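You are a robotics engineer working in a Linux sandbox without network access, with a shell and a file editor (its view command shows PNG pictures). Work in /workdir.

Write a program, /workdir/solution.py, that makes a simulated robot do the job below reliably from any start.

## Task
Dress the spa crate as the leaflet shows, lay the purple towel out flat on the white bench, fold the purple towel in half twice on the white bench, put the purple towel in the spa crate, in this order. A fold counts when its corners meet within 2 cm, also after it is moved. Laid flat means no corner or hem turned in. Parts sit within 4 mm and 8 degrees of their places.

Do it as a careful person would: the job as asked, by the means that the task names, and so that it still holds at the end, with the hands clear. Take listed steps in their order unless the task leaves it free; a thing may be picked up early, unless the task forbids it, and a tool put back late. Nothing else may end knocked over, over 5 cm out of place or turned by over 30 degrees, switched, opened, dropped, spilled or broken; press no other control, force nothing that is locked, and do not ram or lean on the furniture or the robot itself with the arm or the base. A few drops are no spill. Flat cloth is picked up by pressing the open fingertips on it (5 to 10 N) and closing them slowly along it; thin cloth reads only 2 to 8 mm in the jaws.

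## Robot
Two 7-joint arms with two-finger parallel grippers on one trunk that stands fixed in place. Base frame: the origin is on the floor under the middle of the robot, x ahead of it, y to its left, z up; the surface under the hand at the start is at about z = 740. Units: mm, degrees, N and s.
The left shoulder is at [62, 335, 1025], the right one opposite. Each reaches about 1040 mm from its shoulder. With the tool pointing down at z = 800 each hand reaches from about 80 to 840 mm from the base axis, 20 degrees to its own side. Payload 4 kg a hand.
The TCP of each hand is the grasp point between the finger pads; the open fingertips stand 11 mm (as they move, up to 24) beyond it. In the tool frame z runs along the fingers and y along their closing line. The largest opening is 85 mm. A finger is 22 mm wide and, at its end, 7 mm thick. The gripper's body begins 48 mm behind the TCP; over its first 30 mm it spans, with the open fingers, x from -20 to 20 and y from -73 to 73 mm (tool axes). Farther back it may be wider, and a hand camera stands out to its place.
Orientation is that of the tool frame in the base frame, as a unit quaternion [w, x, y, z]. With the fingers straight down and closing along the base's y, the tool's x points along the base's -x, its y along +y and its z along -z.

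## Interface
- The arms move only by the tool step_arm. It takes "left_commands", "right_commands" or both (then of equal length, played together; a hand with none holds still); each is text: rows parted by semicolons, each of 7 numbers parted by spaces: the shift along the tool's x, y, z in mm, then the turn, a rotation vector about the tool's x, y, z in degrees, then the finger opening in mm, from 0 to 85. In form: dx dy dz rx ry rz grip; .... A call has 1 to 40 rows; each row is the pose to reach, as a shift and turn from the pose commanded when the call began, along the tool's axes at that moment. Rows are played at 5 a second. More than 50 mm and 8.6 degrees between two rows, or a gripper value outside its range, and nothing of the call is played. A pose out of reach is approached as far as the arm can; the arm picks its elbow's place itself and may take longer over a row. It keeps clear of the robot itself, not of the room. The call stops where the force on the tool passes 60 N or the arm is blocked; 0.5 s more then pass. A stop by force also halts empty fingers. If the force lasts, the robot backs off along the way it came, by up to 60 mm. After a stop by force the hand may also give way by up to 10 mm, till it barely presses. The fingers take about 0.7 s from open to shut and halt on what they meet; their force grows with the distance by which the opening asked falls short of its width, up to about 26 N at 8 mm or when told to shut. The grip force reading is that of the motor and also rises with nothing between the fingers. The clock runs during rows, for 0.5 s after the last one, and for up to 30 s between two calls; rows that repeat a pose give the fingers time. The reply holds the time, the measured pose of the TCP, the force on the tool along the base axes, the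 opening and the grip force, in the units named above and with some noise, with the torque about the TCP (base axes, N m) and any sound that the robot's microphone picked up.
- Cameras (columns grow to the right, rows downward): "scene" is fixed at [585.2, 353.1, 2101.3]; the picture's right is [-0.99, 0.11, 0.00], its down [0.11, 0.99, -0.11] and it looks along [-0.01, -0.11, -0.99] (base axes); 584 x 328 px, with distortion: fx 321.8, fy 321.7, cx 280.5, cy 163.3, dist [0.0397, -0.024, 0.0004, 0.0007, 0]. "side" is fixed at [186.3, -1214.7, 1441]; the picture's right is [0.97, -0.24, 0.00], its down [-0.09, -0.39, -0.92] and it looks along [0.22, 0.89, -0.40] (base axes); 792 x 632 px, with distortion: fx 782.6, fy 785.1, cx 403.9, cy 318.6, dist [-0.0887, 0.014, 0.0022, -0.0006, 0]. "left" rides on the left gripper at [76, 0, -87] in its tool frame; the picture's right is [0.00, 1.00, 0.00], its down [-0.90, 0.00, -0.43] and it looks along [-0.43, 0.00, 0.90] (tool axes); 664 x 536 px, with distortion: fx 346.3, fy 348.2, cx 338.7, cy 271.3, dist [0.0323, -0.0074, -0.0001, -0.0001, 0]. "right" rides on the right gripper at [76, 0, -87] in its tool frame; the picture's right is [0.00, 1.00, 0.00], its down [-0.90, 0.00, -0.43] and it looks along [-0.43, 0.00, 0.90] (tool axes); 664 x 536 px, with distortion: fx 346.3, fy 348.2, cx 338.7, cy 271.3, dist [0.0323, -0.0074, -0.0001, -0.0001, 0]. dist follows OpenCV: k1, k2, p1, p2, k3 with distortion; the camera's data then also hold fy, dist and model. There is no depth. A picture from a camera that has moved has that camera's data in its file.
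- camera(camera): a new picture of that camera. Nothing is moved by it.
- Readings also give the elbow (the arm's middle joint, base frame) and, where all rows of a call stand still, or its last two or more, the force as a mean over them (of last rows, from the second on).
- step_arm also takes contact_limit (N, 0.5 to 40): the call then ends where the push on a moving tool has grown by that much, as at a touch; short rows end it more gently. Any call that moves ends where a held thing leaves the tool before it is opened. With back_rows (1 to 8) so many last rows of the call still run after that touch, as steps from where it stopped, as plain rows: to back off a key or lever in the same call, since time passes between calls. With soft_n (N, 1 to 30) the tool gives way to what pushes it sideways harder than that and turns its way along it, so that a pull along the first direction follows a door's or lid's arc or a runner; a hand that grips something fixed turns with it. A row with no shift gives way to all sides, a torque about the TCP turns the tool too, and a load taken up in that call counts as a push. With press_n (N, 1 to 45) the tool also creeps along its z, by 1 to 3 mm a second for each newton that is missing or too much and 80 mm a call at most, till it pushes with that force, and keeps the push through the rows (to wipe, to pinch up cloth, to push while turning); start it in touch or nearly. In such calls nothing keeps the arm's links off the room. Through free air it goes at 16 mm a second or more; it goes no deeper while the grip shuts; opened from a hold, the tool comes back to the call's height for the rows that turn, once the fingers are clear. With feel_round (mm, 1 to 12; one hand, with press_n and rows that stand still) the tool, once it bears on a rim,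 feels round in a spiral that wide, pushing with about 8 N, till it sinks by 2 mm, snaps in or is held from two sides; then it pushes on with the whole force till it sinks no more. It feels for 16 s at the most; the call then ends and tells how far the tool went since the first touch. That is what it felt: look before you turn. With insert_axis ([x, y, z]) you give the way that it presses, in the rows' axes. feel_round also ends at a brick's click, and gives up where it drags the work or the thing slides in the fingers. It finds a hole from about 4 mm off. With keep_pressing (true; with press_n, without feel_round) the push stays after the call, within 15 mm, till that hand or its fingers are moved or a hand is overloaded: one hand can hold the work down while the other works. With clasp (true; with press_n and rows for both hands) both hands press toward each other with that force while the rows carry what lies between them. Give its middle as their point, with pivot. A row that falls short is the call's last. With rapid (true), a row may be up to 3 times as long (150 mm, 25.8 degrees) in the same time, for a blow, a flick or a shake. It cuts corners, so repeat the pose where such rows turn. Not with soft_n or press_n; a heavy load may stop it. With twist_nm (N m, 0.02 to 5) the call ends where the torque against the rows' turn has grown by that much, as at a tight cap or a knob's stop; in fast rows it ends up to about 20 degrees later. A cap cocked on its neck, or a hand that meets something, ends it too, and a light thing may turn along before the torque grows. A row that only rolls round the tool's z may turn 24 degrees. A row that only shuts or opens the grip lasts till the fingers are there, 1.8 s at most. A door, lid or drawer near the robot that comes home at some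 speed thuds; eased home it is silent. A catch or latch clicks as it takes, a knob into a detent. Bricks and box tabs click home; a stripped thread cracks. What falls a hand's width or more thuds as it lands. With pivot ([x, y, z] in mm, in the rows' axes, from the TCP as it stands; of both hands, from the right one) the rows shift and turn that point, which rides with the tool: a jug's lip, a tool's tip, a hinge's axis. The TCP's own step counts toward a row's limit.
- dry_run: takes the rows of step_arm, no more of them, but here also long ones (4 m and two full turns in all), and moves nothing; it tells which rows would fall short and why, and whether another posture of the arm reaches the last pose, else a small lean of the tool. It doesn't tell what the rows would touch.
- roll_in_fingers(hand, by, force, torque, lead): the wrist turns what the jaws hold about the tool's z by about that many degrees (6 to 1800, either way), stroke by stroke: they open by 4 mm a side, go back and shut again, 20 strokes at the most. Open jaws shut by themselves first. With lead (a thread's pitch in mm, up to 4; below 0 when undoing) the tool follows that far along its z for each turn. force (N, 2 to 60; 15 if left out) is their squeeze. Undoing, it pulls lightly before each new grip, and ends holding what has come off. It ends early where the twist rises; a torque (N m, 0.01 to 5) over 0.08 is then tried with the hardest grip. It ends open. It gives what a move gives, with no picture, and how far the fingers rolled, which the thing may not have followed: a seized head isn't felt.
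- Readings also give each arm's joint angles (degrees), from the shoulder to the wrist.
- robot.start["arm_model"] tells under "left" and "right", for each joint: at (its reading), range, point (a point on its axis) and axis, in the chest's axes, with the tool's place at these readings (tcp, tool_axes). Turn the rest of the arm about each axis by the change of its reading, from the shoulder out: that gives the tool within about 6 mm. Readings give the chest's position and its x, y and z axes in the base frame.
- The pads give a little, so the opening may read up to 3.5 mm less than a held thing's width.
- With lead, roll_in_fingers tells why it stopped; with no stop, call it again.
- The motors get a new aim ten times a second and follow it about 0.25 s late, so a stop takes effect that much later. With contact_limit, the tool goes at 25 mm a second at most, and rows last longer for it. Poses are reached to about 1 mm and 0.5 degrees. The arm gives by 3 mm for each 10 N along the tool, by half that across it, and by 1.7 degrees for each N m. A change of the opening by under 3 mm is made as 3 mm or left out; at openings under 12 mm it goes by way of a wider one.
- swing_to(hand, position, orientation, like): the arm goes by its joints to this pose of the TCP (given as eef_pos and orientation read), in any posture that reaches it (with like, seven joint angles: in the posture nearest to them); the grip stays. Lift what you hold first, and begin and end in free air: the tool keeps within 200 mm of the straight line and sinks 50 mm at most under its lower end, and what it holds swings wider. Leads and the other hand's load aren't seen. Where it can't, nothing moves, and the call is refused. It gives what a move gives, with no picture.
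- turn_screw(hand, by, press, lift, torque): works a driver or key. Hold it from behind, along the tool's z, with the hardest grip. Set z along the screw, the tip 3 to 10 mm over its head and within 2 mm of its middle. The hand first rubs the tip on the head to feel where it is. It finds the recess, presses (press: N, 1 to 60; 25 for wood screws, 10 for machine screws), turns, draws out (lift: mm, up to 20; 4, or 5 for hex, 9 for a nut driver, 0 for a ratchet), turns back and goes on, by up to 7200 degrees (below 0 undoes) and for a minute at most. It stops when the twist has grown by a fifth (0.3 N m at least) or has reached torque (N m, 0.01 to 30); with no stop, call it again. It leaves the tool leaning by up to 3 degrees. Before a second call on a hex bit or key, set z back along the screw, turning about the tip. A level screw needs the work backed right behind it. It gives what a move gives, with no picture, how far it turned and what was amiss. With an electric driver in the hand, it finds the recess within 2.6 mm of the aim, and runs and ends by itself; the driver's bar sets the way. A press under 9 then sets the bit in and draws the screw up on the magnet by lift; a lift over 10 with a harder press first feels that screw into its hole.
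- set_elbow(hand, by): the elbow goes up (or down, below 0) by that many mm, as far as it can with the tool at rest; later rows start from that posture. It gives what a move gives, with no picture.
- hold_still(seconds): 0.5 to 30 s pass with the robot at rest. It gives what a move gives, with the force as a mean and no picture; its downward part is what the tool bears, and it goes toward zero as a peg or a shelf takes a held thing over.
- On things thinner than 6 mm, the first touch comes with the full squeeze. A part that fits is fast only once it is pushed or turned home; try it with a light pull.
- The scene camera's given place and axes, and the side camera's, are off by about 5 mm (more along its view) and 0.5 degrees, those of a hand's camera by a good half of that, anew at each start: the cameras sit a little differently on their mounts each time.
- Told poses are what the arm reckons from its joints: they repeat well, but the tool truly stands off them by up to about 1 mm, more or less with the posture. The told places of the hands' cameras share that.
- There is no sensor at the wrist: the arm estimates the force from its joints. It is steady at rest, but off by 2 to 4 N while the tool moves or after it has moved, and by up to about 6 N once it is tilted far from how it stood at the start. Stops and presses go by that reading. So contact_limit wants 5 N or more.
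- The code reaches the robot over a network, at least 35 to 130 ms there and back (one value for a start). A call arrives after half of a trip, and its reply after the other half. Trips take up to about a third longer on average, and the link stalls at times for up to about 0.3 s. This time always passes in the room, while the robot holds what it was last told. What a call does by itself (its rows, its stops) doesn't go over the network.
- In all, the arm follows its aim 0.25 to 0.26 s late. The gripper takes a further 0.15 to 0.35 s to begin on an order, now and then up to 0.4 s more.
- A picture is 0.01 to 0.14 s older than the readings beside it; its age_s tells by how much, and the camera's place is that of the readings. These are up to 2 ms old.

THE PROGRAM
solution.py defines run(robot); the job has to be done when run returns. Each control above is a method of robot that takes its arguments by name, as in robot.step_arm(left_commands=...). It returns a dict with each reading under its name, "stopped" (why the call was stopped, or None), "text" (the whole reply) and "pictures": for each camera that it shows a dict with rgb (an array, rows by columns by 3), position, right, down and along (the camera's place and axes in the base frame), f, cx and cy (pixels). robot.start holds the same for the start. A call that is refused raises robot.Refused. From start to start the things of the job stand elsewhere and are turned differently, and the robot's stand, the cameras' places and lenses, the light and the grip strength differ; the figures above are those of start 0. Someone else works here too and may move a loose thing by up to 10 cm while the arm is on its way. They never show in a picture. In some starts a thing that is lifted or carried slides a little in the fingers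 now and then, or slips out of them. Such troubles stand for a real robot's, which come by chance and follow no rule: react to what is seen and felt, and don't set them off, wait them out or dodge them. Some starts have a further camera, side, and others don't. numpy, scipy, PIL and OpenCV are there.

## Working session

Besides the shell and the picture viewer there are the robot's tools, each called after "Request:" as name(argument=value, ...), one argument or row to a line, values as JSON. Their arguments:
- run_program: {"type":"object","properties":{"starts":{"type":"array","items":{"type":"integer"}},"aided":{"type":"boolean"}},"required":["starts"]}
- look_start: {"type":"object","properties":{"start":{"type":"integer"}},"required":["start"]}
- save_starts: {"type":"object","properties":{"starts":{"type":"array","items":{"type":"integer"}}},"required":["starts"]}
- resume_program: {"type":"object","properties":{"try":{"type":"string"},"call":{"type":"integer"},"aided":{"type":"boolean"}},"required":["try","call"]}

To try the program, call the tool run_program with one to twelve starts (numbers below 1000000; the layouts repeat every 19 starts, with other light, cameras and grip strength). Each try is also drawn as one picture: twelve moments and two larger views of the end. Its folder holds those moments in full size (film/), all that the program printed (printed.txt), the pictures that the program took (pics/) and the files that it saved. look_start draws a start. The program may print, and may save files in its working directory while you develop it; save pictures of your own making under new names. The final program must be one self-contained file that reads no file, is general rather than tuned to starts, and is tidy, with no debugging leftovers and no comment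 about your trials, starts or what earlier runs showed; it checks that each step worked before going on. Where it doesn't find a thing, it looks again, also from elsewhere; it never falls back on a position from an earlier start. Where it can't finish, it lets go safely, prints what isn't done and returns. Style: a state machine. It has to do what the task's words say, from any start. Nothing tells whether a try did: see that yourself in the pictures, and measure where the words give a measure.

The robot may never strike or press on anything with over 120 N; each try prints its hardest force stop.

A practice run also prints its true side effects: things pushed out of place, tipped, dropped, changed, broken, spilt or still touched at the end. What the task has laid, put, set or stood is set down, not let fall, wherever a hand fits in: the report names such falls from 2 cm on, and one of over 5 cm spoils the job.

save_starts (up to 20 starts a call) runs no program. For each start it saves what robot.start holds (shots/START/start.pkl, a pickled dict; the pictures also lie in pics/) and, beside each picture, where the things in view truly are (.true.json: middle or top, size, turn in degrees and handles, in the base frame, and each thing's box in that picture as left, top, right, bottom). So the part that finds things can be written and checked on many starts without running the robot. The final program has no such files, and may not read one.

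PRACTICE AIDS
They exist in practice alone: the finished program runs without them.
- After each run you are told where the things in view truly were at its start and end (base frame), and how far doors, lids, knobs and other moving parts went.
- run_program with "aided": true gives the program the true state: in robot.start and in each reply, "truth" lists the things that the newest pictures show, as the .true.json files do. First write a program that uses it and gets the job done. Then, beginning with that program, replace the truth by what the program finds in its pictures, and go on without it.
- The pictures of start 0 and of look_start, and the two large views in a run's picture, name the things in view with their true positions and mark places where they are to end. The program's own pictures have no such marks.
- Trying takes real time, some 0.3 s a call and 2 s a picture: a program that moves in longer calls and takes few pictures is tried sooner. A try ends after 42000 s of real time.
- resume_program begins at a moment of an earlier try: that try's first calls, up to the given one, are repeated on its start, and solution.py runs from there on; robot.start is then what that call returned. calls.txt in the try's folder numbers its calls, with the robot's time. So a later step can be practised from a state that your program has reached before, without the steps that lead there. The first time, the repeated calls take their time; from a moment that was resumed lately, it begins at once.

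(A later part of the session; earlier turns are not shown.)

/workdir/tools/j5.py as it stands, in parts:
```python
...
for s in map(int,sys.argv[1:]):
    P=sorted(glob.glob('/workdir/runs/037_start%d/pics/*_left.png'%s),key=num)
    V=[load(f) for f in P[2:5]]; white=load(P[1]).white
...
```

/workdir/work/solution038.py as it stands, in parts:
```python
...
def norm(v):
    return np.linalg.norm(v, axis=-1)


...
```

Request:
run_program(
  starts=[614,615,616,617,618,619,620,621,622,623,624,625],
  aided=false,
)

```text
start 614: the program ran to its end; ended at 1366 s after 631 calls; force stops 0; side effects: none; picture: runs/038_start614/film.png
truly, at the start (base frame, mm): spa crate middle [567.0, 72.0, 758.0], turned 86.0 degrees; citrus lotion bottle middle [577.0, -231.0, 803.0], turned 145.0 degrees; bath salts jar middle [707.0, -215.0, 782.0], turned -74.0 degrees; guest soap middle [717.0, -339.0, 774.0], turned 52.0 degrees; red votive candle middle [496.0, -279.0, 765.0], turned -77.0 degrees; yellow clip bow middle [828.0, -115.0, 753.0], turned 54.0 degrees; purple towel middle [601.0, 453.0, 761.0], its own corners [[499.0, 402.0, 745.0], [607.0, 373.0, 747.0], [726.0, 360.0, 747.0], [523.0, 429.0, 789.0]], 28% lying open; white bench top [588.0, 190.0, 740.0], turned -90.0 degrees; spa crate top [570.0, 102.0, 745.0], turned 86.0 degrees; spa goods board middle [662.0, -163.0, 753.0], turned -87.0 degrees
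truly, at the end (base frame, mm): spa crate middle [568.0, 72.0, 758.0], turned 86.0 degrees; citrus lotion bottle middle [470.0, -20.0, 803.0], turned -128.0 degrees; bath salts jar middle [531.0, -23.0, 782.0], turned -165.0 degrees; guest soap middle [592.0, -28.0, 782.0], turned 86.0 degrees; red votive candle middle [654.0, -32.0, 773.0], turned 7.0 degrees; yellow clip bow middle [703.0, 163.0, 799.0], turned 86.0 degrees; purple towel middle [570.0, 90.0, 757.0], its own corners [[477.0, 163.0, 759.0], [488.0, 167.0, 764.0], [482.0, 165.0, 748.0], [478.0, 161.0, 753.0]], 26% lying open; white bench top [588.0, 190.0, 740.0], turned -90.0 degrees; spa crate top [571.0, 103.0, 745.0], turned 86.0 degrees; tulle frill middle [339.0, -638.0, 971.0]; fern gift bag back handle middle [317.0, -650.0, 1009.0], turned -90.0 degrees; fern gift bag front handle middle [271.0, -655.0, 1003.0], turned -88.0 degrees; tulle frill middle [338.0, -669.0, 975.0]; fern gift bow middle [253.0, -659.0, 986.0], turned -88.0 degrees; lilac gift bag back handle middle [545.0, -727.0, 1002.0], turned -91.0 degrees; peony gift bag back handle middle [472.0, -755.0, 1022.0], turned -92.0 degrees
Done: the crate is dressed and the folded towel lies in it.

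start 615: the program ran to its end; ended at 862 s after 401 calls; force stops 0; side effects: none; picture: runs/038_start615/film.png
truly, at the start (base frame, mm): spa crate middle [532.0, 115.0, 758.0], turned 174.0 degrees; citrus lotion bottle middle [837.0, -261.0, 795.0], turned 25.0 degrees; bath salts jar middle [485.0, -171.0, 782.0], turned 45.0 degrees; guest soap middle [596.0, -172.0, 782.0], turned 60.0 degrees; red votive candle middle [521.0, -319.0, 760.0], turned 6.0 degrees; yellow clip bow middle [399.0, -246.0, 757.0], turned -130.0 degrees; purple towel middle [641.0, 438.0, 761.0], its own corners [[529.0, 401.0, 746.0], [618.0, 362.0, 745.0], [731.0, 318.0, 744.0], [563.0, 440.0, 800.0]], 27% lying open; white bench top [588.0, 190.0, 740.0], turned -90.0 degrees; spa crate top [501.0, 119.0, 745.0], turned 174.0 degrees; spa goods board middle [541.0, -202.0, 753.0], turned -84.0 degrees
truly, at the end (base frame, mm): spa crate middle [532.0, 115.0, 758.0], turned 174.0 degrees; citrus lotion bottle middle [620.0, 12.0, 803.0], turned 58.0 degrees; bath salts jar middle [628.0, 74.0, 782.0], turned -25.0 degrees; guest soap middle [633.0, 136.0, 782.0], turned 174.0 degrees; red votive candle middle [640.0, 198.0, 773.0], turned -120.0 degrees; yellow clip bow middle [446.0, 253.0, 799.0], turned 174.0 degrees; purple towel middle [513.0, 116.0, 757.0], its own corners [[429.0, 27.0, 759.0], [430.0, 35.0, 765.0], [435.0, 29.0, 748.0], [435.0, 33.0, 753.0]], 26% lying open; white bench top [588.0, 190.0, 740.0], turned -90.0 degrees; spa crate top [501.0, 118.0, 745.0], turned 174.0 degrees; tulle frill middle [339.0, -638.0, 971.0]; fern gift bag back handle middle [317.0, -650.0, 1009.0], turned -90.0 degrees; fern gift bag front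 handle middle [271.0, -655.0, 1003.0], turned -88.0 degrees; bottle cap middle [294.0, -616.0, 914.0], turned -83.0 degrees; tulle frill middle [338.0, -669.0, 975.0]; fern gift bow middle [253.0, -659.0, 986.0], turned -88.0 degrees; lilac gift bag back handle middle [545.0, -727.0, 1002.0], turned -91.0 degrees
Done: the crate is dressed and the folded towel lies in it.

start 616: the program ran to its end; ended at 3306 s after 1524 calls; force stops 0; side effects: none; picture: runs/038_start616/film.png
truly, at the start (base frame, mm): spa crate middle [499.0, 97.0, 758.0], turned -168.0 degrees; citrus lotion bottle middle [772.0, -220.0, 795.0], turned -117.0 degrees; bath salts jar middle [371.0, -160.0, 774.0], turned -128.0 degrees; guest soap middle [643.0, -95.0, 774.0], turned -12.0 degrees; red votive candle middle [587.0, -321.0, 760.0], turned -7.0 degrees; yellow clip bow middle [669.0, -173.0, 761.0], turned 85.0 degrees; purple towel middle [621.0, 445.0, 760.0], its own corners [[511.0, 452.0, 743.0], [581.0, 376.0, 747.0], [682.0, 303.0, 743.0], [550.0, 483.0, 803.0]], 26% lying open; white bench top [588.0, 190.0, 740.0], turned -90.0 degrees; spa crate top [469.0, 91.0, 745.0], turned -168.0 degrees; spa goods board middle [583.0, -204.0, 753.0], turned -99.0 degrees
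truly, at the end (base frame, mm): spa crate middle [502.0, 92.0, 758.0], turned -168.0 degrees; citrus lotion bottle middle [619.0, 21.0, 803.0], turned 4.0 degrees; bath salts jar middle [606.0, 81.0, 782.0], turned 0.0 degrees; guest soap middle [593.0, 143.0, 782.0], turned -168.0 degrees; red votive candle middle [580.0, 202.0, 773.0], turned -10.0 degrees; yellow clip bow middle [382.0, 198.0, 799.0], turned -168.0 degrees; purple towel middle [480.0, 90.0, 757.0], its own corners [[426.0, -13.0, 751.0], [435.0, -14.0, 748.0], [434.0, -11.0, 770.0], [431.0, -23.0, 754.0]], 27% lying open; white bench top [588.0, 190.0, 740.0], turned -90.0 degrees; spa crate top [473.0, 86.0, 745.0], turned -168.0 degrees; tulle frill middle [339.0, -638.0, 971.0]; fern gift bag back handle middle [317.0, -650.0, 1009.0], turned -90.0 degrees; fern gift bag front handle middle [271.0, -655.0, 1003.0], turned -88.0 degrees; bottle cap middle [294.0, -616.0, 914.0], turned -83.0 degrees; tulle frill middle [337.0, -670.0, 975.0]; fern gift bow middle [253.0, -659.0, 986.0], turned -88.0 degrees; lilac gift bag back handle middle [545.0, -727.0, 1002.0], turned -91.0 degrees
Done: the crate is dressed and the folded towel lies in it.

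start 617: the program ran to its end; ended at 1063 s after 511 calls; force stops 0; side effects: none; picture: runs/038_start617/film.png
truly, at the start (base frame, mm): spa crate middle [583.0, 104.0, 758.0], turned -162.0 degrees; citrus lotion bottle middle [582.0, -335.0, 795.0], turned 45.0 degrees; bath salts jar middle [307.0, -133.0, 774.0], turned 136.0 degrees; guest soap middle [487.0, -143.0, 782.0], turned 59.0 degrees; red votive candle middle [796.0, -135.0, 765.0], turned 148.0 degrees; yellow clip bow middle [658.0, -160.0, 761.0], turned -77.0 degrees; purple towel middle [612.0, 439.0, 762.0], its own corners [[518.0, 379.0, 745.0], [625.0, 362.0, 745.0], [746.0, 364.0, 743.0], [544.0, 397.0, 800.0]], 26% lying open; white bench top [588.0, 190.0, 740.0], turned -90.0 degrees; spa crate top [554.0, 95.0, 745.0], turned -162.0 degrees; spa goods board middle [588.0, -163.0, 753.0], turned -91.0 degrees; spa crate leaflet middle [899.0, 172.0, 873.0], turned -90.0 degrees
truly, at the end (base frame, mm): spa crate middle [583.0, 104.0, 758.0], turned -162.0 degrees; citrus lotion bottle middle [707.0, 47.0, 803.0], turned 35.0 degrees; bath salts jar middle [686.0, 104.0, 782.0], turned 78.0 degrees; guest soap middle [667.0, 165.0, 782.0], turned 18.0 degrees; red votive candle middle [648.0, 225.0, 773.0], turned -129.0 degrees; yellow clip bow middle [448.0, 196.0, 799.0], turned -162.0 degrees; purple towel middle [566.0, 97.0, 757.0], its own corners [[519.0, -13.0, 748.0], [533.0, -15.0, 754.0], [530.0, -12.0, 760.0], [521.0, -8.0, 767.0]], 27% lying open; white bench top [588.0, 190.0, 740.0], turned -90.0 degrees; spa crate top [554.0, 95.0, 745.0], turned -162.0 degrees; tulle frill middle [339.0, -638.0, 971.0]; fern gift bag back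 handle middle [317.0, -650.0, 1009.0], turned -90.0 degrees; fern gift bag front handle middle [271.0, -655.0, 1003.0], turned -88.0 degrees; bottle cap middle [294.0, -616.0, 914.0], turned -83.0 degrees; tulle frill middle [338.0, -669.0, 975.0]; fern gift bow middle [253.0, -659.0, 986.0], turned -88.0 degrees; lilac gift bag front handle middle [510.0, -736.0, 997.0], turned -89.0 degrees
Done: the crate is dressed and the folded towel lies in it.

start 618: the program ran to its end; ended at 1786 s after 795 calls; force stops 0; side effects: none; picture: runs/038_start618/film.png
truly, at the start (base frame, mm): spa crate middle [634.0, 65.0, 758.0], turned 102.0 degrees; citrus lotion bottle middle [414.0, -167.0, 795.0], turned 102.0 degrees; bath salts jar middle [584.0, -155.0, 782.0], turned -16.0 degrees; guest soap middle [489.0, -275.0, 774.0], turned 145.0 degrees; red votive candle middle [805.0, -183.0, 765.0], turned 175.0 degrees; yellow clip bow middle [671.0, -267.0, 758.0], turned 91.0 degrees; purple towel middle [620.0, 432.0, 762.0], its own corners [[528.0, 359.0, 746.0], [640.0, 361.0, 745.0], [761.0, 371.0, 746.0], [538.0, 406.0, 779.0]], 28% lying open; white bench top [588.0, 190.0, 740.0], turned -90.0 degrees; spa crate top [627.0, 95.0, 745.0], turned 102.0 degrees; spa goods board middle [583.0, -180.0, 753.0], turned -90.0 degrees
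truly, at the end (base frame, mm): spa crate middle [633.0, 66.0, 758.0], turned 103.0 degrees; citrus lotion bottle middle [564.0, -52.0, 803.0], turned 68.0 degrees; bath salts jar middle [625.0, -37.0, 782.0], turned -89.0 degrees; guest soap middle [685.0, -24.0, 782.0], turned -77.0 degrees; red votive candle middle [746.0, -10.0, 773.0], turned -98.0 degrees; yellow clip bow middle [737.0, 191.0, 799.0], turned 103.0 degrees; purple towel middle [629.0, 79.0, 758.0], its own corners [[520.0, 125.0, 758.0], [527.0, 133.0, 764.0], [527.0, 133.0, 748.0], [522.0, 124.0, 752.0]], 26% lying open; white bench top [588.0, 190.0, 740.0], turned -90.0 degrees; spa crate top [627.0, 96.0, 745.0], turned 103.0 degrees; tulle frill middle [339.0, -638.0, 971.0]; fern gift bag back handle middle [317.0, -650.0, 1009.0], turned -90.0 degrees; fern gift bag front handle middle [271.0, -655.0, 1003.0], turned -88.0 degrees; bottle cap middle [294.0, -616.0, 914.0], turned -83.0 degrees; tulle frill middle [337.0, -670.0, 975.0]; fern gift bow middle [253.0, -659.0, 986.0], turned -88.0 degrees; lilac gift bag back handle middle [545.0, -727.0, 1002.0], turned -91.0 degrees
Done: the crate is dressed and the folded towel lies in it.

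start 619: the program ran to its end; ended at 6483 s after 2782 calls; force stops 0; side effects: none; picture: runs/038_start619/film.png
truly, at the start (base frame, mm): spa crate middle [596.0, 105.0, 758.0], turned -180.0 degrees; citrus lotion bottle middle [809.0, -254.0, 795.0], turned -109.0 degrees; bath salts jar middle [656.0, -223.0, 782.0], turned -93.0 degrees; guest soap middle [506.0, -350.0, 774.0], turned 148.0 degrees; red votive candle middle [557.0, -244.0, 773.0], turned -154.0 degrees; yellow clip bow middle [588.0, -139.0, 761.0], turned -178.0 degrees; purple towel middle [640.0, 449.0, 762.0], its own corners [[521.0, 425.0, 746.0], [608.0, 371.0, 747.0], [756.0, 327.0, 747.0], [558.0, 468.0, 798.0]], 26% lying open; white bench top [588.0, 190.0, 740.0], turned -90.0 degrees; spa crate top [566.0, 105.0, 745.0], turned -180.0 degrees; spa goods board middle [578.0, -179.0, 753.0], turned -93.0 degrees
truly, at the end (base frame, mm): spa crate middle [596.0, 104.0, 758.0], turned -180.0 degrees; citrus lotion bottle middle [695.0, 11.0, 803.0], turned -74.0 degrees; bath salts jar middle [694.0, 73.0, 782.0], turned 3.0 degrees; guest soap middle [694.0, 137.0, 782.0], turned -180.0 degrees; red votive candle middle [695.0, 197.0, 773.0], turned -71.0 degrees; yellow clip bow middle [495.0, 232.0, 799.0], turned 179.0 degrees; purple towel middle [527.0, 523.0, 743.0], its own corners [[363.0, 334.0, 743.0], [633.0, 301.0, 743.0], [648.0, 692.0, 755.0], [410.0, 742.0, 743.0]], 98% lying open; white bench top [588.0, 190.0, 740.0], turned -90.0 degrees; spa crate top [565.0, 104.0, 745.0], turned -180.0 degrees; tulle frill middle [339.0, -638.0, 971.0]; fern gift bag back handle middle [317.0, -650.0, 1009.0], turned -90.0 degrees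; fern gift bag front handle middle [271.0, -655.0, 1003.0], turned -88.0 degrees; tulle frill middle [337.0, -670.0, 975.0]; fern gift bow middle [253.0, -659.0, 986.0], turned -88.0 degrees; lilac gift bag back handle middle [545.0, -727.0, 1002.0], turned -91.0 degrees; clear cap middle [300.0, -691.0, 934.0], turned -85.0 degrees
Stopped: the time is up. Not done: laying the towel flat and folding it; the second fold; putting the towel in the crate.

start 620: the program ran to its end; ended at 3663 s after 1716 calls; force stops 0; side effects: none; picture: runs/038_start620/film.png
truly, at the start (base frame, mm): spa crate middle [474.0, 116.0, 758.0], turned 59.0 degrees; citrus lotion bottle middle [769.0, -174.0, 795.0], turned 90.0 degrees; bath salts jar middle [677.0, -153.0, 763.0], turned 117.0 degrees; guest soap middle [593.0, -124.0, 782.0], turned 52.0 degrees; red votive candle middle [479.0, -295.0, 769.0], turned -53.0 degrees; yellow clip bow middle [382.0, -235.0, 758.0], turned 96.0 degrees; purple towel middle [629.0, 426.0, 762.0], its own corners [[527.0, 391.0, 743.0], [626.0, 349.0, 743.0], [750.0, 329.0, 748.0], [553.0, 424.0, 796.0]], 27% lying open; white bench top [588.0, 190.0, 740.0], turned -90.0 degrees; spa crate top [490.0, 142.0, 745.0], turned 59.0 degrees; tulle frill middle [339.0, -638.0, 971.0]; lilac gift bag back handle middle [545.0, -727.0, 1002.0], turned -91.0 degrees; lilac gift bag front handle middle [510.0, -736.0, 997.0], turned -89.0 degrees; tulle frill middle [337.0, -670.0, 975.0]; fern gift bag back handle middle [317.0, -650.0, 1009.0], turned -90.0 degrees; peony gift bag back handle middle [472.0, -755.0, 1022.0], turned -92.0 degrees; lilac gift bow middle [492.0, -754.0, 1000.0], turned -89.0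 degrees
truly, at the end (base frame, mm): spa crate middle [473.0, 117.0, 758.0], turned 59.0 degrees; citrus lotion bottle middle [343.0, 80.0, 803.0], turned 83.0 degrees; bath salts jar middle [397.0, 46.0, 782.0], turned 54.0 degrees; guest soap middle [449.0, 17.0, 782.0], turned 59.0 degrees; red votive candle middle [502.0, -17.0, 773.0], turned -22.0 degrees; yellow clip bow middle [635.0, 137.0, 799.0], turned 59.0 degrees; purple towel middle [479.0, 134.0, 757.0], its own corners [[432.0, 240.0, 759.0], [444.0, 241.0, 765.0], [435.0, 242.0, 748.0], [427.0, 237.0, 755.0]], 27% lying open; white bench top [588.0, 190.0, 740.0], turned -90.0 degrees; spa crate top [489.0, 143.0, 745.0], turned 59.0 degrees; tulle frill middle [339.0, -638.0, 971.0]; fern gift bag back handle middle [317.0, -650.0, 1009.0], turned -90.0 degrees; fern gift bag front handle middle [271.0, -655.0, 1003.0], turned -88.0 degrees; bottle cap middle [294.0, -616.0, 914.0], turned -83.0 degrees; tulle frill middle [337.0, -670.0, 975.0]; fern gift bow middle [253.0, -659.0, 986.0], turned -88.0 degrees; lilac gift bag back handle middle [545.0, -727.0, 1002.0], turned -91.0 degrees
Done: the crate is dressed and the folded towel lies in it.

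start 621: the program ran to its end; ended at 1974 s after 854 calls; force stops 0; side effects: none; picture: runs/038_start621/film.png
truly, at the start (base frame, mm): spa crate middle [438.0, 106.0, 758.0], turned 150.0 degrees; citrus lotion bottle middle [676.0, -143.0, 803.0], turned -93.0 degrees; bath salts jar middle [780.0, -297.0, 774.0], turned -167.0 degrees; guest soap middle [430.0, -221.0, 774.0], turned -79.0 degrees; red votive candle middle [583.0, -347.0, 765.0], turned -174.0 degrees; yellow clip bow middle [789.0, -156.0, 753.0], turned -46.0 degrees; purple towel middle [622.0, 454.0, 762.0], its own corners [[538.0, 374.0, 746.0], [651.0, 383.0, 744.0], [772.0, 407.0, 747.0], [551.0, 434.0, 776.0]], 28% lying open; white bench top [588.0, 190.0, 740.0], turned -90.0 degrees; spa crate top [412.0, 122.0, 745.0], turned 150.0 degrees; tulle frill middle [339.0, -638.0, 971.0]; peony gift bag back handle middle [472.0, -755.0, 1022.0], turned -92.0 degrees; fern gift bag back handle middle [317.0, -650.0, 1009.0], turned -90.0 degrees; lilac gift bag back handle middle [545.0, -727.0, 1002.0], turned -91.0 degrees; lilac gift bag front handle middle [510.0, -736.0, 997.0], turned -89.0 degrees; tulle frill middle [338.0, -669.0, 975.0]; lilac gift bow middle [492.0, -754.0, 1000.0], turned -89.0 degrees
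truly, at the end (base frame, mm): spa crate middle [438.0, 106.0, 758.0], turned 150.0 degrees; citrus lotion bottle middle [477.0, -24.0, 803.0], turned 153.0 degrees; bath salts jar middle [508.0, 29.0, 782.0], turned -27.0 degrees; guest soap middle [540.0, 83.0, 782.0], turned -30.0 degrees; red votive candle middle [570.0, 136.0, 773.0], turned -65.0 degrees; yellow clip bow middle [417.0, 267.0, 799.0], turned 149.0 degrees; purple towel middle [428.0, 115.0, 758.0], its own corners [[322.0, 87.0, 748.0], [321.0, 85.0, 754.0], [317.0, 72.0, 754.0], [325.0, 78.0, 769.0]], 26% lying open; white bench top [588.0, 190.0, 740.0], turned -90.0 degrees; spa crate top [412.0, 122.0, 745.0], turned 150.0 degrees; tulle frill middle [339.0, -638.0, 971.0]; fern gift bag back handle middle [317.0, -650.0, 1009.0], turned -90.0 degrees; fern gift bag front handle middle [271.0, -655.0, 1003.0], turned -88.0 degrees; bottle cap middle [294.0, -616.0, 914.0], turned -83.0 degrees; tulle frill middle [338.0, -669.0, 975.0]; fern gift bow middle [253.0, -659.0, 986.0], turned -88.0 degrees; lilac gift bag back handle middle [545.0, -727.0, 1002.0], turned -91.0 degrees
Done: the crate is dressed and the folded towel lies in it.

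start 622: the program ran to its end; ended at 4394 s after 2059 calls; force stops 0; side effects: none; picture: runs/038_start622/film.png
truly, at the start (base frame, mm): spa crate middle [576.0, 108.0, 758.0], turned -113.0 degrees; citrus lotion bottle middle [344.0, -47.0, 795.0], turned 90.0 degrees; bath salts jar middle [626.0, -197.0, 782.0], turned -70.0 degrees; guest soap middle [528.0, -132.0, 782.0], turned 77.0 degrees; red votive candle middle [829.0, -180.0, 765.0], turned -45.0 degrees; yellow clip bow middle [418.0, -224.0, 753.0], turned 14.0 degrees; purple towel middle [558.0, 421.0, 761.0], its own corners [[448.0, 383.0, 745.0], [545.0, 341.0, 745.0], [692.0, 325.0, 743.0], [469.0, 436.0, 799.0]], 27% lying open; white bench top [588.0, 190.0, 740.0], turned -90.0 degrees; spa crate top [564.0, 80.0, 745.0], turned -113.0 degrees; spa goods board middle [583.0, -180.0, 753.0], turned -90.0 degrees
truly, at the end (base frame, mm): spa crate middle [577.0, 110.0, 758.0], turned -113.0 degrees; citrus lotion bottle middle [701.0, 163.0, 803.0], turned 11.0 degrees; bath salts jar middle [643.0, 189.0, 782.0], turned -7.0 degrees; guest soap middle [588.0, 213.0, 782.0], turned 66.0 degrees; red votive candle middle [531.0, 238.0, 773.0], turned -28.0 degrees; yellow clip bow middle [420.0, 68.0, 799.0], turned -111.0 degrees; purple towel middle [575.0, 91.0, 757.0], its own corners [[620.0, -9.0, 766.0], [631.0, -17.0, 758.0], [620.0, -13.0, 752.0], [632.0, -6.0, 748.0]], 27% lying open; white bench top [588.0, 190.0, 740.0], turned -90.0 degrees; spa crate top [565.0, 82.0, 745.0], turned -113.0 degrees; tulle frill middle [339.0, -638.0, 971.0]; fern gift bag back handle middle [317.0, -650.0, 1009.0], turned -90.0 degrees; fern gift bag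 front handle middle [271.0, -655.0, 1003.0], turned -88.0 degrees; bottle cap middle [294.0, -616.0, 914.0], turned -83.0 degrees; tulle frill middle [337.0, -670.0, 975.0]; fern gift bow middle [253.0, -659.0, 986.0], turned -88.0 degrees; lilac gift bag back handle middle [545.0, -727.0, 1002.0], turned -91.0 degrees
Done: the crate is dressed and the folded towel lies in it.

start 623: the program ran to its end; ended at 5462 s after 2380 calls; force stops 0; side effects: none; picture: runs/038_start623/film.png
truly, at the start (base frame, mm): spa crate middle [540.0, 124.0, 758.0], turned 170.0 degrees; citrus lotion bottle middle [709.0, -228.0, 803.0], turned 47.0 degrees; bath salts jar middle [508.0, -293.0, 774.0], turned -170.0 degrees; guest soap middle [589.0, -115.0, 782.0], turned -39.0 degrees; red votive candle middle [671.0, -59.0, 760.0], turned -178.0 degrees; yellow clip bow middle [497.0, -109.0, 761.0], turned 1.0 degrees; purple towel middle [601.0, 403.0, 761.0], its own corners [[495.0, 362.0, 745.0], [597.0, 324.0, 745.0], [706.0, 294.0, 748.0], [519.0, 389.0, 801.0]], 28% lying open; white bench top [588.0, 190.0, 740.0], turned -90.0 degrees; spa crate top [510.0, 130.0, 745.0], turned 170.0 degrees; tulle frill middle [339.0, -638.0, 971.0]; tulle frill middle [338.0, -669.0, 975.0]; lilac gift bag back handle middle [545.0, -727.0, 1002.0], turned -91.0 degrees; lilac gift bag front handle middle [510.0, -736.0, 997.0], turned -89.0 degrees; fern gift bag back handle middle [317.0, -650.0, 1009.0], turned -90.0 degrees; peony gift bag back handle middle [472.0, -755.0, 1022.0], turned -92.0 degrees; lilac gift bow middle [492.0, -754.0, 1000.0], turned -89.0 degrees
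truly, at the end (base frame, mm): spa crate middle [539.0, 125.0, 758.0], turned 170.0 degrees; citrus lotion bottle middle [620.0, 17.0, 803.0], turned 63.0 degrees; bath salts jar middle [630.0, 78.0, 782.0], turned 111.0 degrees; guest soap middle [642.0, 139.0, 782.0], turned -10.0 degrees; red votive candle middle [653.0, 200.0, 773.0], turned -150.0 degrees; yellow clip bow middle [463.0, 269.0, 799.0], turned 169.0 degrees; purple towel middle [498.0, 474.0, 757.0], its own corners [[482.0, 423.0, 747.0], [304.0, 421.0, 743.0], [501.0, 392.0, 743.0], [591.0, 471.0, 743.0]], 36% lying open; white bench top [588.0, 190.0, 740.0], turned -90.0 degrees; spa crate top [509.0, 130.0, 745.0], turned 170.0 degrees; tulle frill middle [339.0, -638.0, 971.0]; fern gift bag back handle middle [317.0, -650.0, 1009.0], turned -90.0 degrees; bottle cap middle [294.0, -616.0, 914.0], turned -83.0 degrees; tulle frill middle [338.0, -669.0, 975.0]; lilac gift bag back handle middle [545.0, -727.0, 1002.0], turned -91.0 degrees; clear cap middle [300.0, -691.0, 934.0], turned -85.0 degrees; peony gift bag back handle middle [472.0, -755.0, 1022.0], turned -92.0 degrees
Stopped: the time is up. Not done: laying the towel flat and folding it; the second fold; putting the towel in the crate.

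start 624: the program ran to its end; ended at 1362 s after 630 calls; force stops 0; side effects: none; picture: runs/038_start624/film.png
truly, at the start (base frame, mm): spa crate middle [513.0, 129.0, 758.0], turned 161.0 degrees; citrus lotion bottle middle [585.0, -118.0, 803.0], turned -71.0 degrees; bath salts jar middle [752.0, -187.0, 774.0], turned 8.0 degrees; guest soap middle [834.0, -186.0, 774.0], turned -156.0 degrees; red votive candle middle [554.0, -280.0, 765.0], turned -4.0 degrees; yellow clip bow middle [409.0, -201.0, 760.0], turned -81.0 degrees; purple towel middle [552.0, 429.0, 760.0], its own corners [[442.0, 392.0, 745.0], [537.0, 350.0, 744.0], [675.0, 315.0, 749.0], [462.0, 440.0, 803.0]], 30% lying open; white bench top [588.0, 190.0, 740.0], turned -90.0 degrees; spa crate top [485.0, 139.0, 745.0], turned 161.0 degrees; tulle frill middle [339.0, -638.0, 971.0]; lilac gift bag back handle middle [545.0, -727.0, 1002.0], turned -91.0 degrees; lilac gift bag front handle middle [510.0, -736.0, 997.0], turned -89.0 degrees; tulle frill middle [338.0, -669.0, 975.0]; fern gift bag back handle middle [317.0, -650.0, 1009.0], turned -90.0 degrees; peony gift bag back handle middle [472.0, -755.0, 1022.0], turned -92.0 degrees; lilac gift bow middle [492.0, -754.0, 1000.0], turned -89.0 degrees
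truly, at the end (base frame, mm): spa crate middle [513.0, 129.0, 758.0], turned 161.0 degrees; citrus lotion bottle middle [576.0, 9.0, 803.0], turned 75.0 degrees; bath salts jar middle [597.0, 67.0, 782.0], turned -18.0 degrees; guest soap middle [617.0, 126.0, 782.0], turned 161.0 degrees; red votive candle middle [637.0, 184.0, 773.0], turned -106.0 degrees; yellow clip bow middle [460.0, 283.0, 799.0], turned 160.0 degrees; purple towel middle [489.0, 133.0, 757.0], its own corners [[396.0, 60.0, 760.0], [399.0, 73.0, 768.0], [386.0, 70.0, 748.0], [391.0, 60.0, 755.0]], 27% lying open; white bench top [588.0, 190.0, 740.0], turned -90.0 degrees; spa crate top [484.0, 139.0, 745.0], turned 161.0 degrees; tulle frill middle [339.0, -638.0, 971.0]; fern gift bag back handle middle [317.0, -650.0, 1009.0], turned -90.0 degrees; fern gift bag front handle middle [271.0, -655.0, 1003.0], turned -88.0 degrees; bottle cap middle [294.0, -616.0, 914.0], turned -83.0 degrees; tulle frill middle [338.0, -669.0, 975.0]; fern gift bow middle [253.0, -659.0, 986.0], turned -88.0 degrees; lilac gift bag back handle middle [545.0, -727.0, 1002.0], turned -91.0 degrees
Done: the crate is dressed and the folded towel lies in it.

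start 625: the program ran to its end; ended at 1819 s after 851 calls; force stops 0; side effects: none; picture: runs/038_start625/film.png
truly, at the start (base frame, mm): spa crate middle [592.0, 72.0, 758.0], turned 89.0 degrees; citrus lotion bottle middle [807.0, -184.0, 795.0], turned 47.0 degrees; bath salts jar middle [726.0, -138.0, 774.0], turned -45.0 degrees; guest soap middle [579.0, -128.0, 782.0], turned 123.0 degrees; red votive candle middle [705.0, -337.0, 765.0], turned 149.0 degrees; yellow clip bow middle [377.0, -81.0, 758.0], turned 6.0 degrees; purple towel middle [591.0, 449.0, 761.0], its own corners [[491.0, 391.0, 745.0], [599.0, 368.0, 745.0], [707.0, 364.0, 747.0], [517.0, 434.0, 781.0]], 28% lying open; white bench top [588.0, 190.0, 740.0], turned -90.0 degrees; spa crate top [593.0, 102.0, 745.0], turned 89.0 degrees; spa goods board middle [497.0, -165.0, 753.0], turned -98.0 degrees; spa crate leaflet middle [892.0, 164.0, 873.0], turned -88.0 degrees
truly, at the end (base frame, mm): spa crate middle [592.0, 72.0, 758.0], turned 89.0 degrees; citrus lotion bottle middle [497.0, -26.0, 803.0], turned 167.0 degrees; bath salts jar middle [559.0, -27.0, 782.0], turned -174.0 degrees; guest soap middle [621.0, -27.0, 782.0], turned 90.0 degrees; red votive candle middle [684.0, -27.0, 773.0], turned 153.0 degrees; yellow clip bow middle [721.0, 171.0, 799.0], turned 88.0 degrees; purple towel middle [595.0, 90.0, 757.0], its own corners [[498.0, 155.0, 759.0], [502.0, 164.0, 763.0], [501.0, 152.0, 748.0], [496.0, 152.0, 753.0]], 28% lying open; white bench top [588.0, 190.0, 740.0], turned -90.0 degrees; spa crate top [592.0, 103.0, 745.0], turned 89.0 degrees; tulle frill middle [339.0, -638.0, 971.0]; fern gift bag back handle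 middle [317.0, -650.0, 1009.0], turned -90.0 degrees; fern gift bag front handle middle [271.0, -655.0, 1003.0], turned -88.0 degrees; bottle cap middle [294.0, -616.0, 914.0], turned -83.0 degrees; tulle frill middle [337.0, -670.0, 975.0]; fern gift bow middle [253.0, -659.0, 986.0], turned -88.0 degrees; clear cap middle [300.0, -691.0, 934.0], turned -85.0 degrees
Done: the crate is dressed and the folded towel lies in it.
```

```bash
cd /workdir && cmp solution.py work/solution038.py && python3 - <<'EOF'
import numpy as np, itertools
D={614:((568,72,86),[[477,163,759],[488,167,764],[482,165,748],[478,161,753]],[(470,-20),(531,-23),(592,-28),(654,-32),(703,163)]),
615:((532,115,174),[[429,27,759],[430,35,765],[435,29,748],[435,33,753]],[(620,12),(628,74),(633,136),(640,198),(446,253)]),
616:((502,92,-168),[[426,-13,751],[435,-14,748],[434,-11,770],[431,-23,754]],[(619,21),(606,81),(593,143),(580,202),(382,198)]),
617:((583,104,-162),[[519,-13,748],[533,-15,754],[530,-12,760],[521,-8,767]],[(707,47),(686,104),(667,165),(648,225),(448,196)]),
618:((633,66,103),[[520,125,758],[527,133,764],[527,133,748],[522,124,752]],[(564,-52),(625,-37),(685,-24),(746,-10),(737,191)]),
620:((473,117,59),[[432,240,759],[444,241,765],[435,242,748],[427,237,755]],[(343,80),(397,46),(449,17),(502,-17),(635,137)]),
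621:((438,106,150),[[322,87,748],[321,85,754],[317,72,754],[325,78,769]],[(477,-24),(508,29),(540,83),(570,136),(417,267)]),
622:((577,110,-113),[[620,-9,766],[631,-17,758],[620,-13,752],[632,-6,748]],[(701,163),(643,189),(588,213),(531,238),(420,68)]),
624:((513,129,161),[[396,60,760],[399,73,768],[386,70,748],[391,60,755]],[(576,9),(597,67),(617,126),(637,184),(460,283)]),
625:((592,72,89),[[498,155,759],[502,164,763],[501,152,748],[496,152,753]],[(497,-26),(559,-27),(621,-27),(684,-27),(721,171)])}
seats=np.array([(-99,93),(-99,31),(-99,-31),(-99,-93),(100,-128)])
for s,((x,y,a),c,p) in D.items():
    c=np.array(c,float); a=np.radians(a); R=np.array([[np.cos(a),-np.sin(a)],[np.sin(a),np.cos(a)]])
    print(s,'corner gap %.1f'%max(np.linalg.norm(a[:2]-b[:2]) for a,b in itertools.combinations(c,2)),'parts off',np.linalg.norm((np.array(p)-(x,y))@R-seats,axis=1).round(1))
EOF
grep -n "Part(" src/d_parts.py | cut -c1-200; grep -n "def seat" -A6 src/d_parts.py | cut -c1-200
```

```text
614 corner gap 11.7 parts off [1.7 1.8 0.9 1.3 0.4]
615 corner gap 8.5 parts off [0.8 0.8 0.9 0.9 0.3]
616 corner gap 12.4 parts off [1.  1.5 0.6 1.6 4.7]
617 corner gap 14.1 parts off [1.4 1.3 1.1 2.  1.2]
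618 corner gap 10.6 parts off [0.9 0.4 0.7 0.5 2.2]
620 corner gap 17.5 parts off [0.7 2.6 0.9 1.3 0.8]
621 corner gap 15.8 parts off [0.2 0.7 0.8 1.1 1.6]
622 corner gap 13.9 parts off [1.8 1.2 0.9 1.1 0.1]
624 corner gap 15.3 parts off [0.4 0.7 0.3 0.7 0.4]
625 corner gap 13.4 parts off [0.7 0.6 0.6 1.8 1.4]
58:JAR = Part("jar", "blue", (46, 46, 68), rims((23, -34, 0), (23, 33.5, 0))[0],
60:BOTTLE = Part("bottle", "orange", (40, 40, 110), rims((20, -54.5, 0), (20, 30, 0))[0],
62:CANDLE = Part("candle", "red", (40, 40, 50), rims((20, -24.5, 0), (20, 24.5, 0))[0],
64:SOAP = Part("soap", "green", (50, 26, 68), SOAP_HULL,
66:BOW = Part("bow", "yellow", (79, 35, 70), BOW_HULL, (BOW_HULL, np.zeros((len(BOW_HULL), 3))), None, (0,))
39:    def seat(self):
40-        """Its place in the crate's frame."""
41-        if self is BOW:
42-            return Pose((100.0, WALL / 2 - CRATE_HALF[1], 59.0))
43-        return Pose((POCKET_X, POCKETS[self.name][0], POCKET_FLOOR + self.half[2]))
44-
45-
```

```bash
cd /workdir && sed -e 's/037_start/038_start/' -e 's/^K={.*/K={614:(568,72,86),615:(532,115,174),616:(502,92,-168),617:(583,104,-162),618:(633,66,103),619:(596,104,180),620:(473,117,59),621:(438,106,150),622:(577,110,-113),623:(539,125,170),624:(513,129,161),625:(592,72,89)}/' tools/j5.py > tools/k5.py && (python3 tools/k5.py 619 616 614 615 617 618 > work/f1.txt 2>&1 &) ; python3 tools/k5.py 623 622 620 621 624 625; sleep 3; cat work/f1.txt
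```

```text
623 ... Fsss1B02........ Fsssss1B32................ Fsss1B02..... Fsss1B02.1 Fsssssss1B02.... Fsssss1B32111... Fssssss1B02........... Fsss1B02........
622 .. Fssssss1B32[n]C0.111.... Fss1B32[n]C3....... Fss1B3211 Fss1B0...1. Fss1.. Fssssss1B02.... Fs1B02.... Fsssss1B32.. Fsssssssss1B32[n]C3
620 ..... Fssssss1B32.. Fss1B32[n]C3... Fssssss1B02..... Fsssss1B32[n]C3.... Fssssss1B02..... Fssssss1B321. Fssss1B32[n]C3
621 ..... Fsssss1B32[n]C32....... Fsssss1B32[n]C3
624 .. Fssss1B32[n]C0.... Fssss1B32[n]C3
625 ... Fssss1B32[n]C32... Fsssss1B32[n]C0... Fss1B32[n]C3
619 .........................................................................................................................
616 .. Fssss1B32[n]C0... Fss1B02..... Fssssssss1B0222. Fss1B32[n]C3....... Fsss1B32211.. Fsss1B32[n]C3
614 . Fss1B32[n]C3...... Fss1B32[n]C3
615 .. Fsssss1B32[n]C3
617 .. Fss1B322.. Fsssssss1B32[n]C3
618 ... Fssssss1111111.111. Fsss1B02. Fs1B32[n]C3
```

View /workdir/runs/038_start624/film.png

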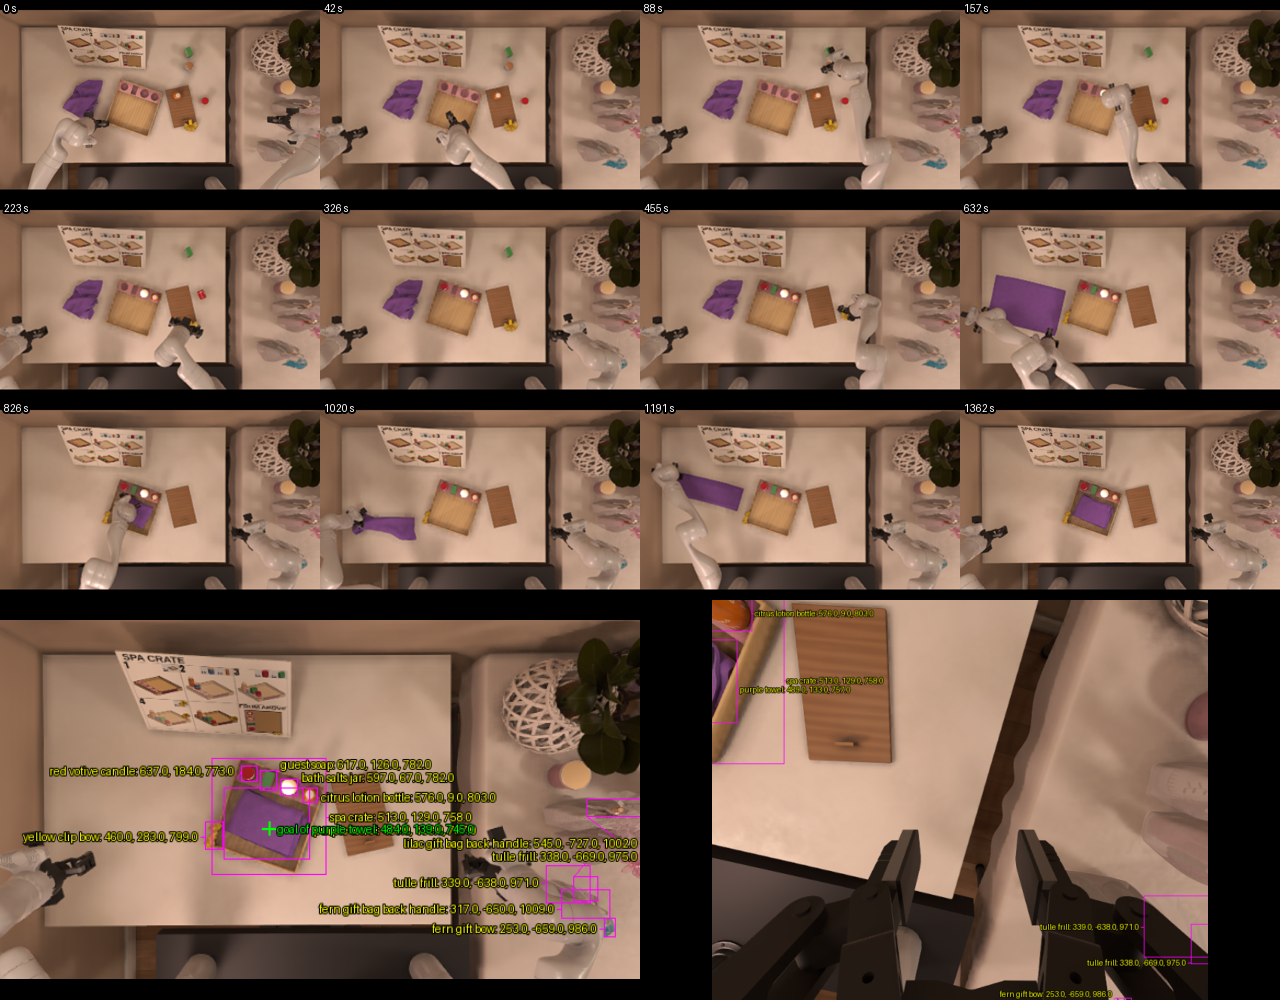

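```bash
cd /workdir && cmp solution.py work/solution038.py && echo same_as_038 && grep -n "PATIENCE_SECONDS" solution.py && wc -l solution.py && ls -t | head -20 && ls -td tries/* runs/* 2>/dev/null | head
```

```text
same_as_038
1525:PATIENCE_SECONDS = 14000.0
1541:        return 1 - (time.monotonic() - self.began) / PATIENCE_SECONDS
2428 solution.py
work
tools
runs
solution.py
keep
exp.py
src
__pycache__
old
shots
pics
start0
build.sh
lib0.py
runs/038_start623
runs/038_start619
runs/038_start622
runs/038_start620
runs/038_start616
runs/038_start621
runs/038_start625
runs/038_start618
runs/038_start624
runs/038_start614
```

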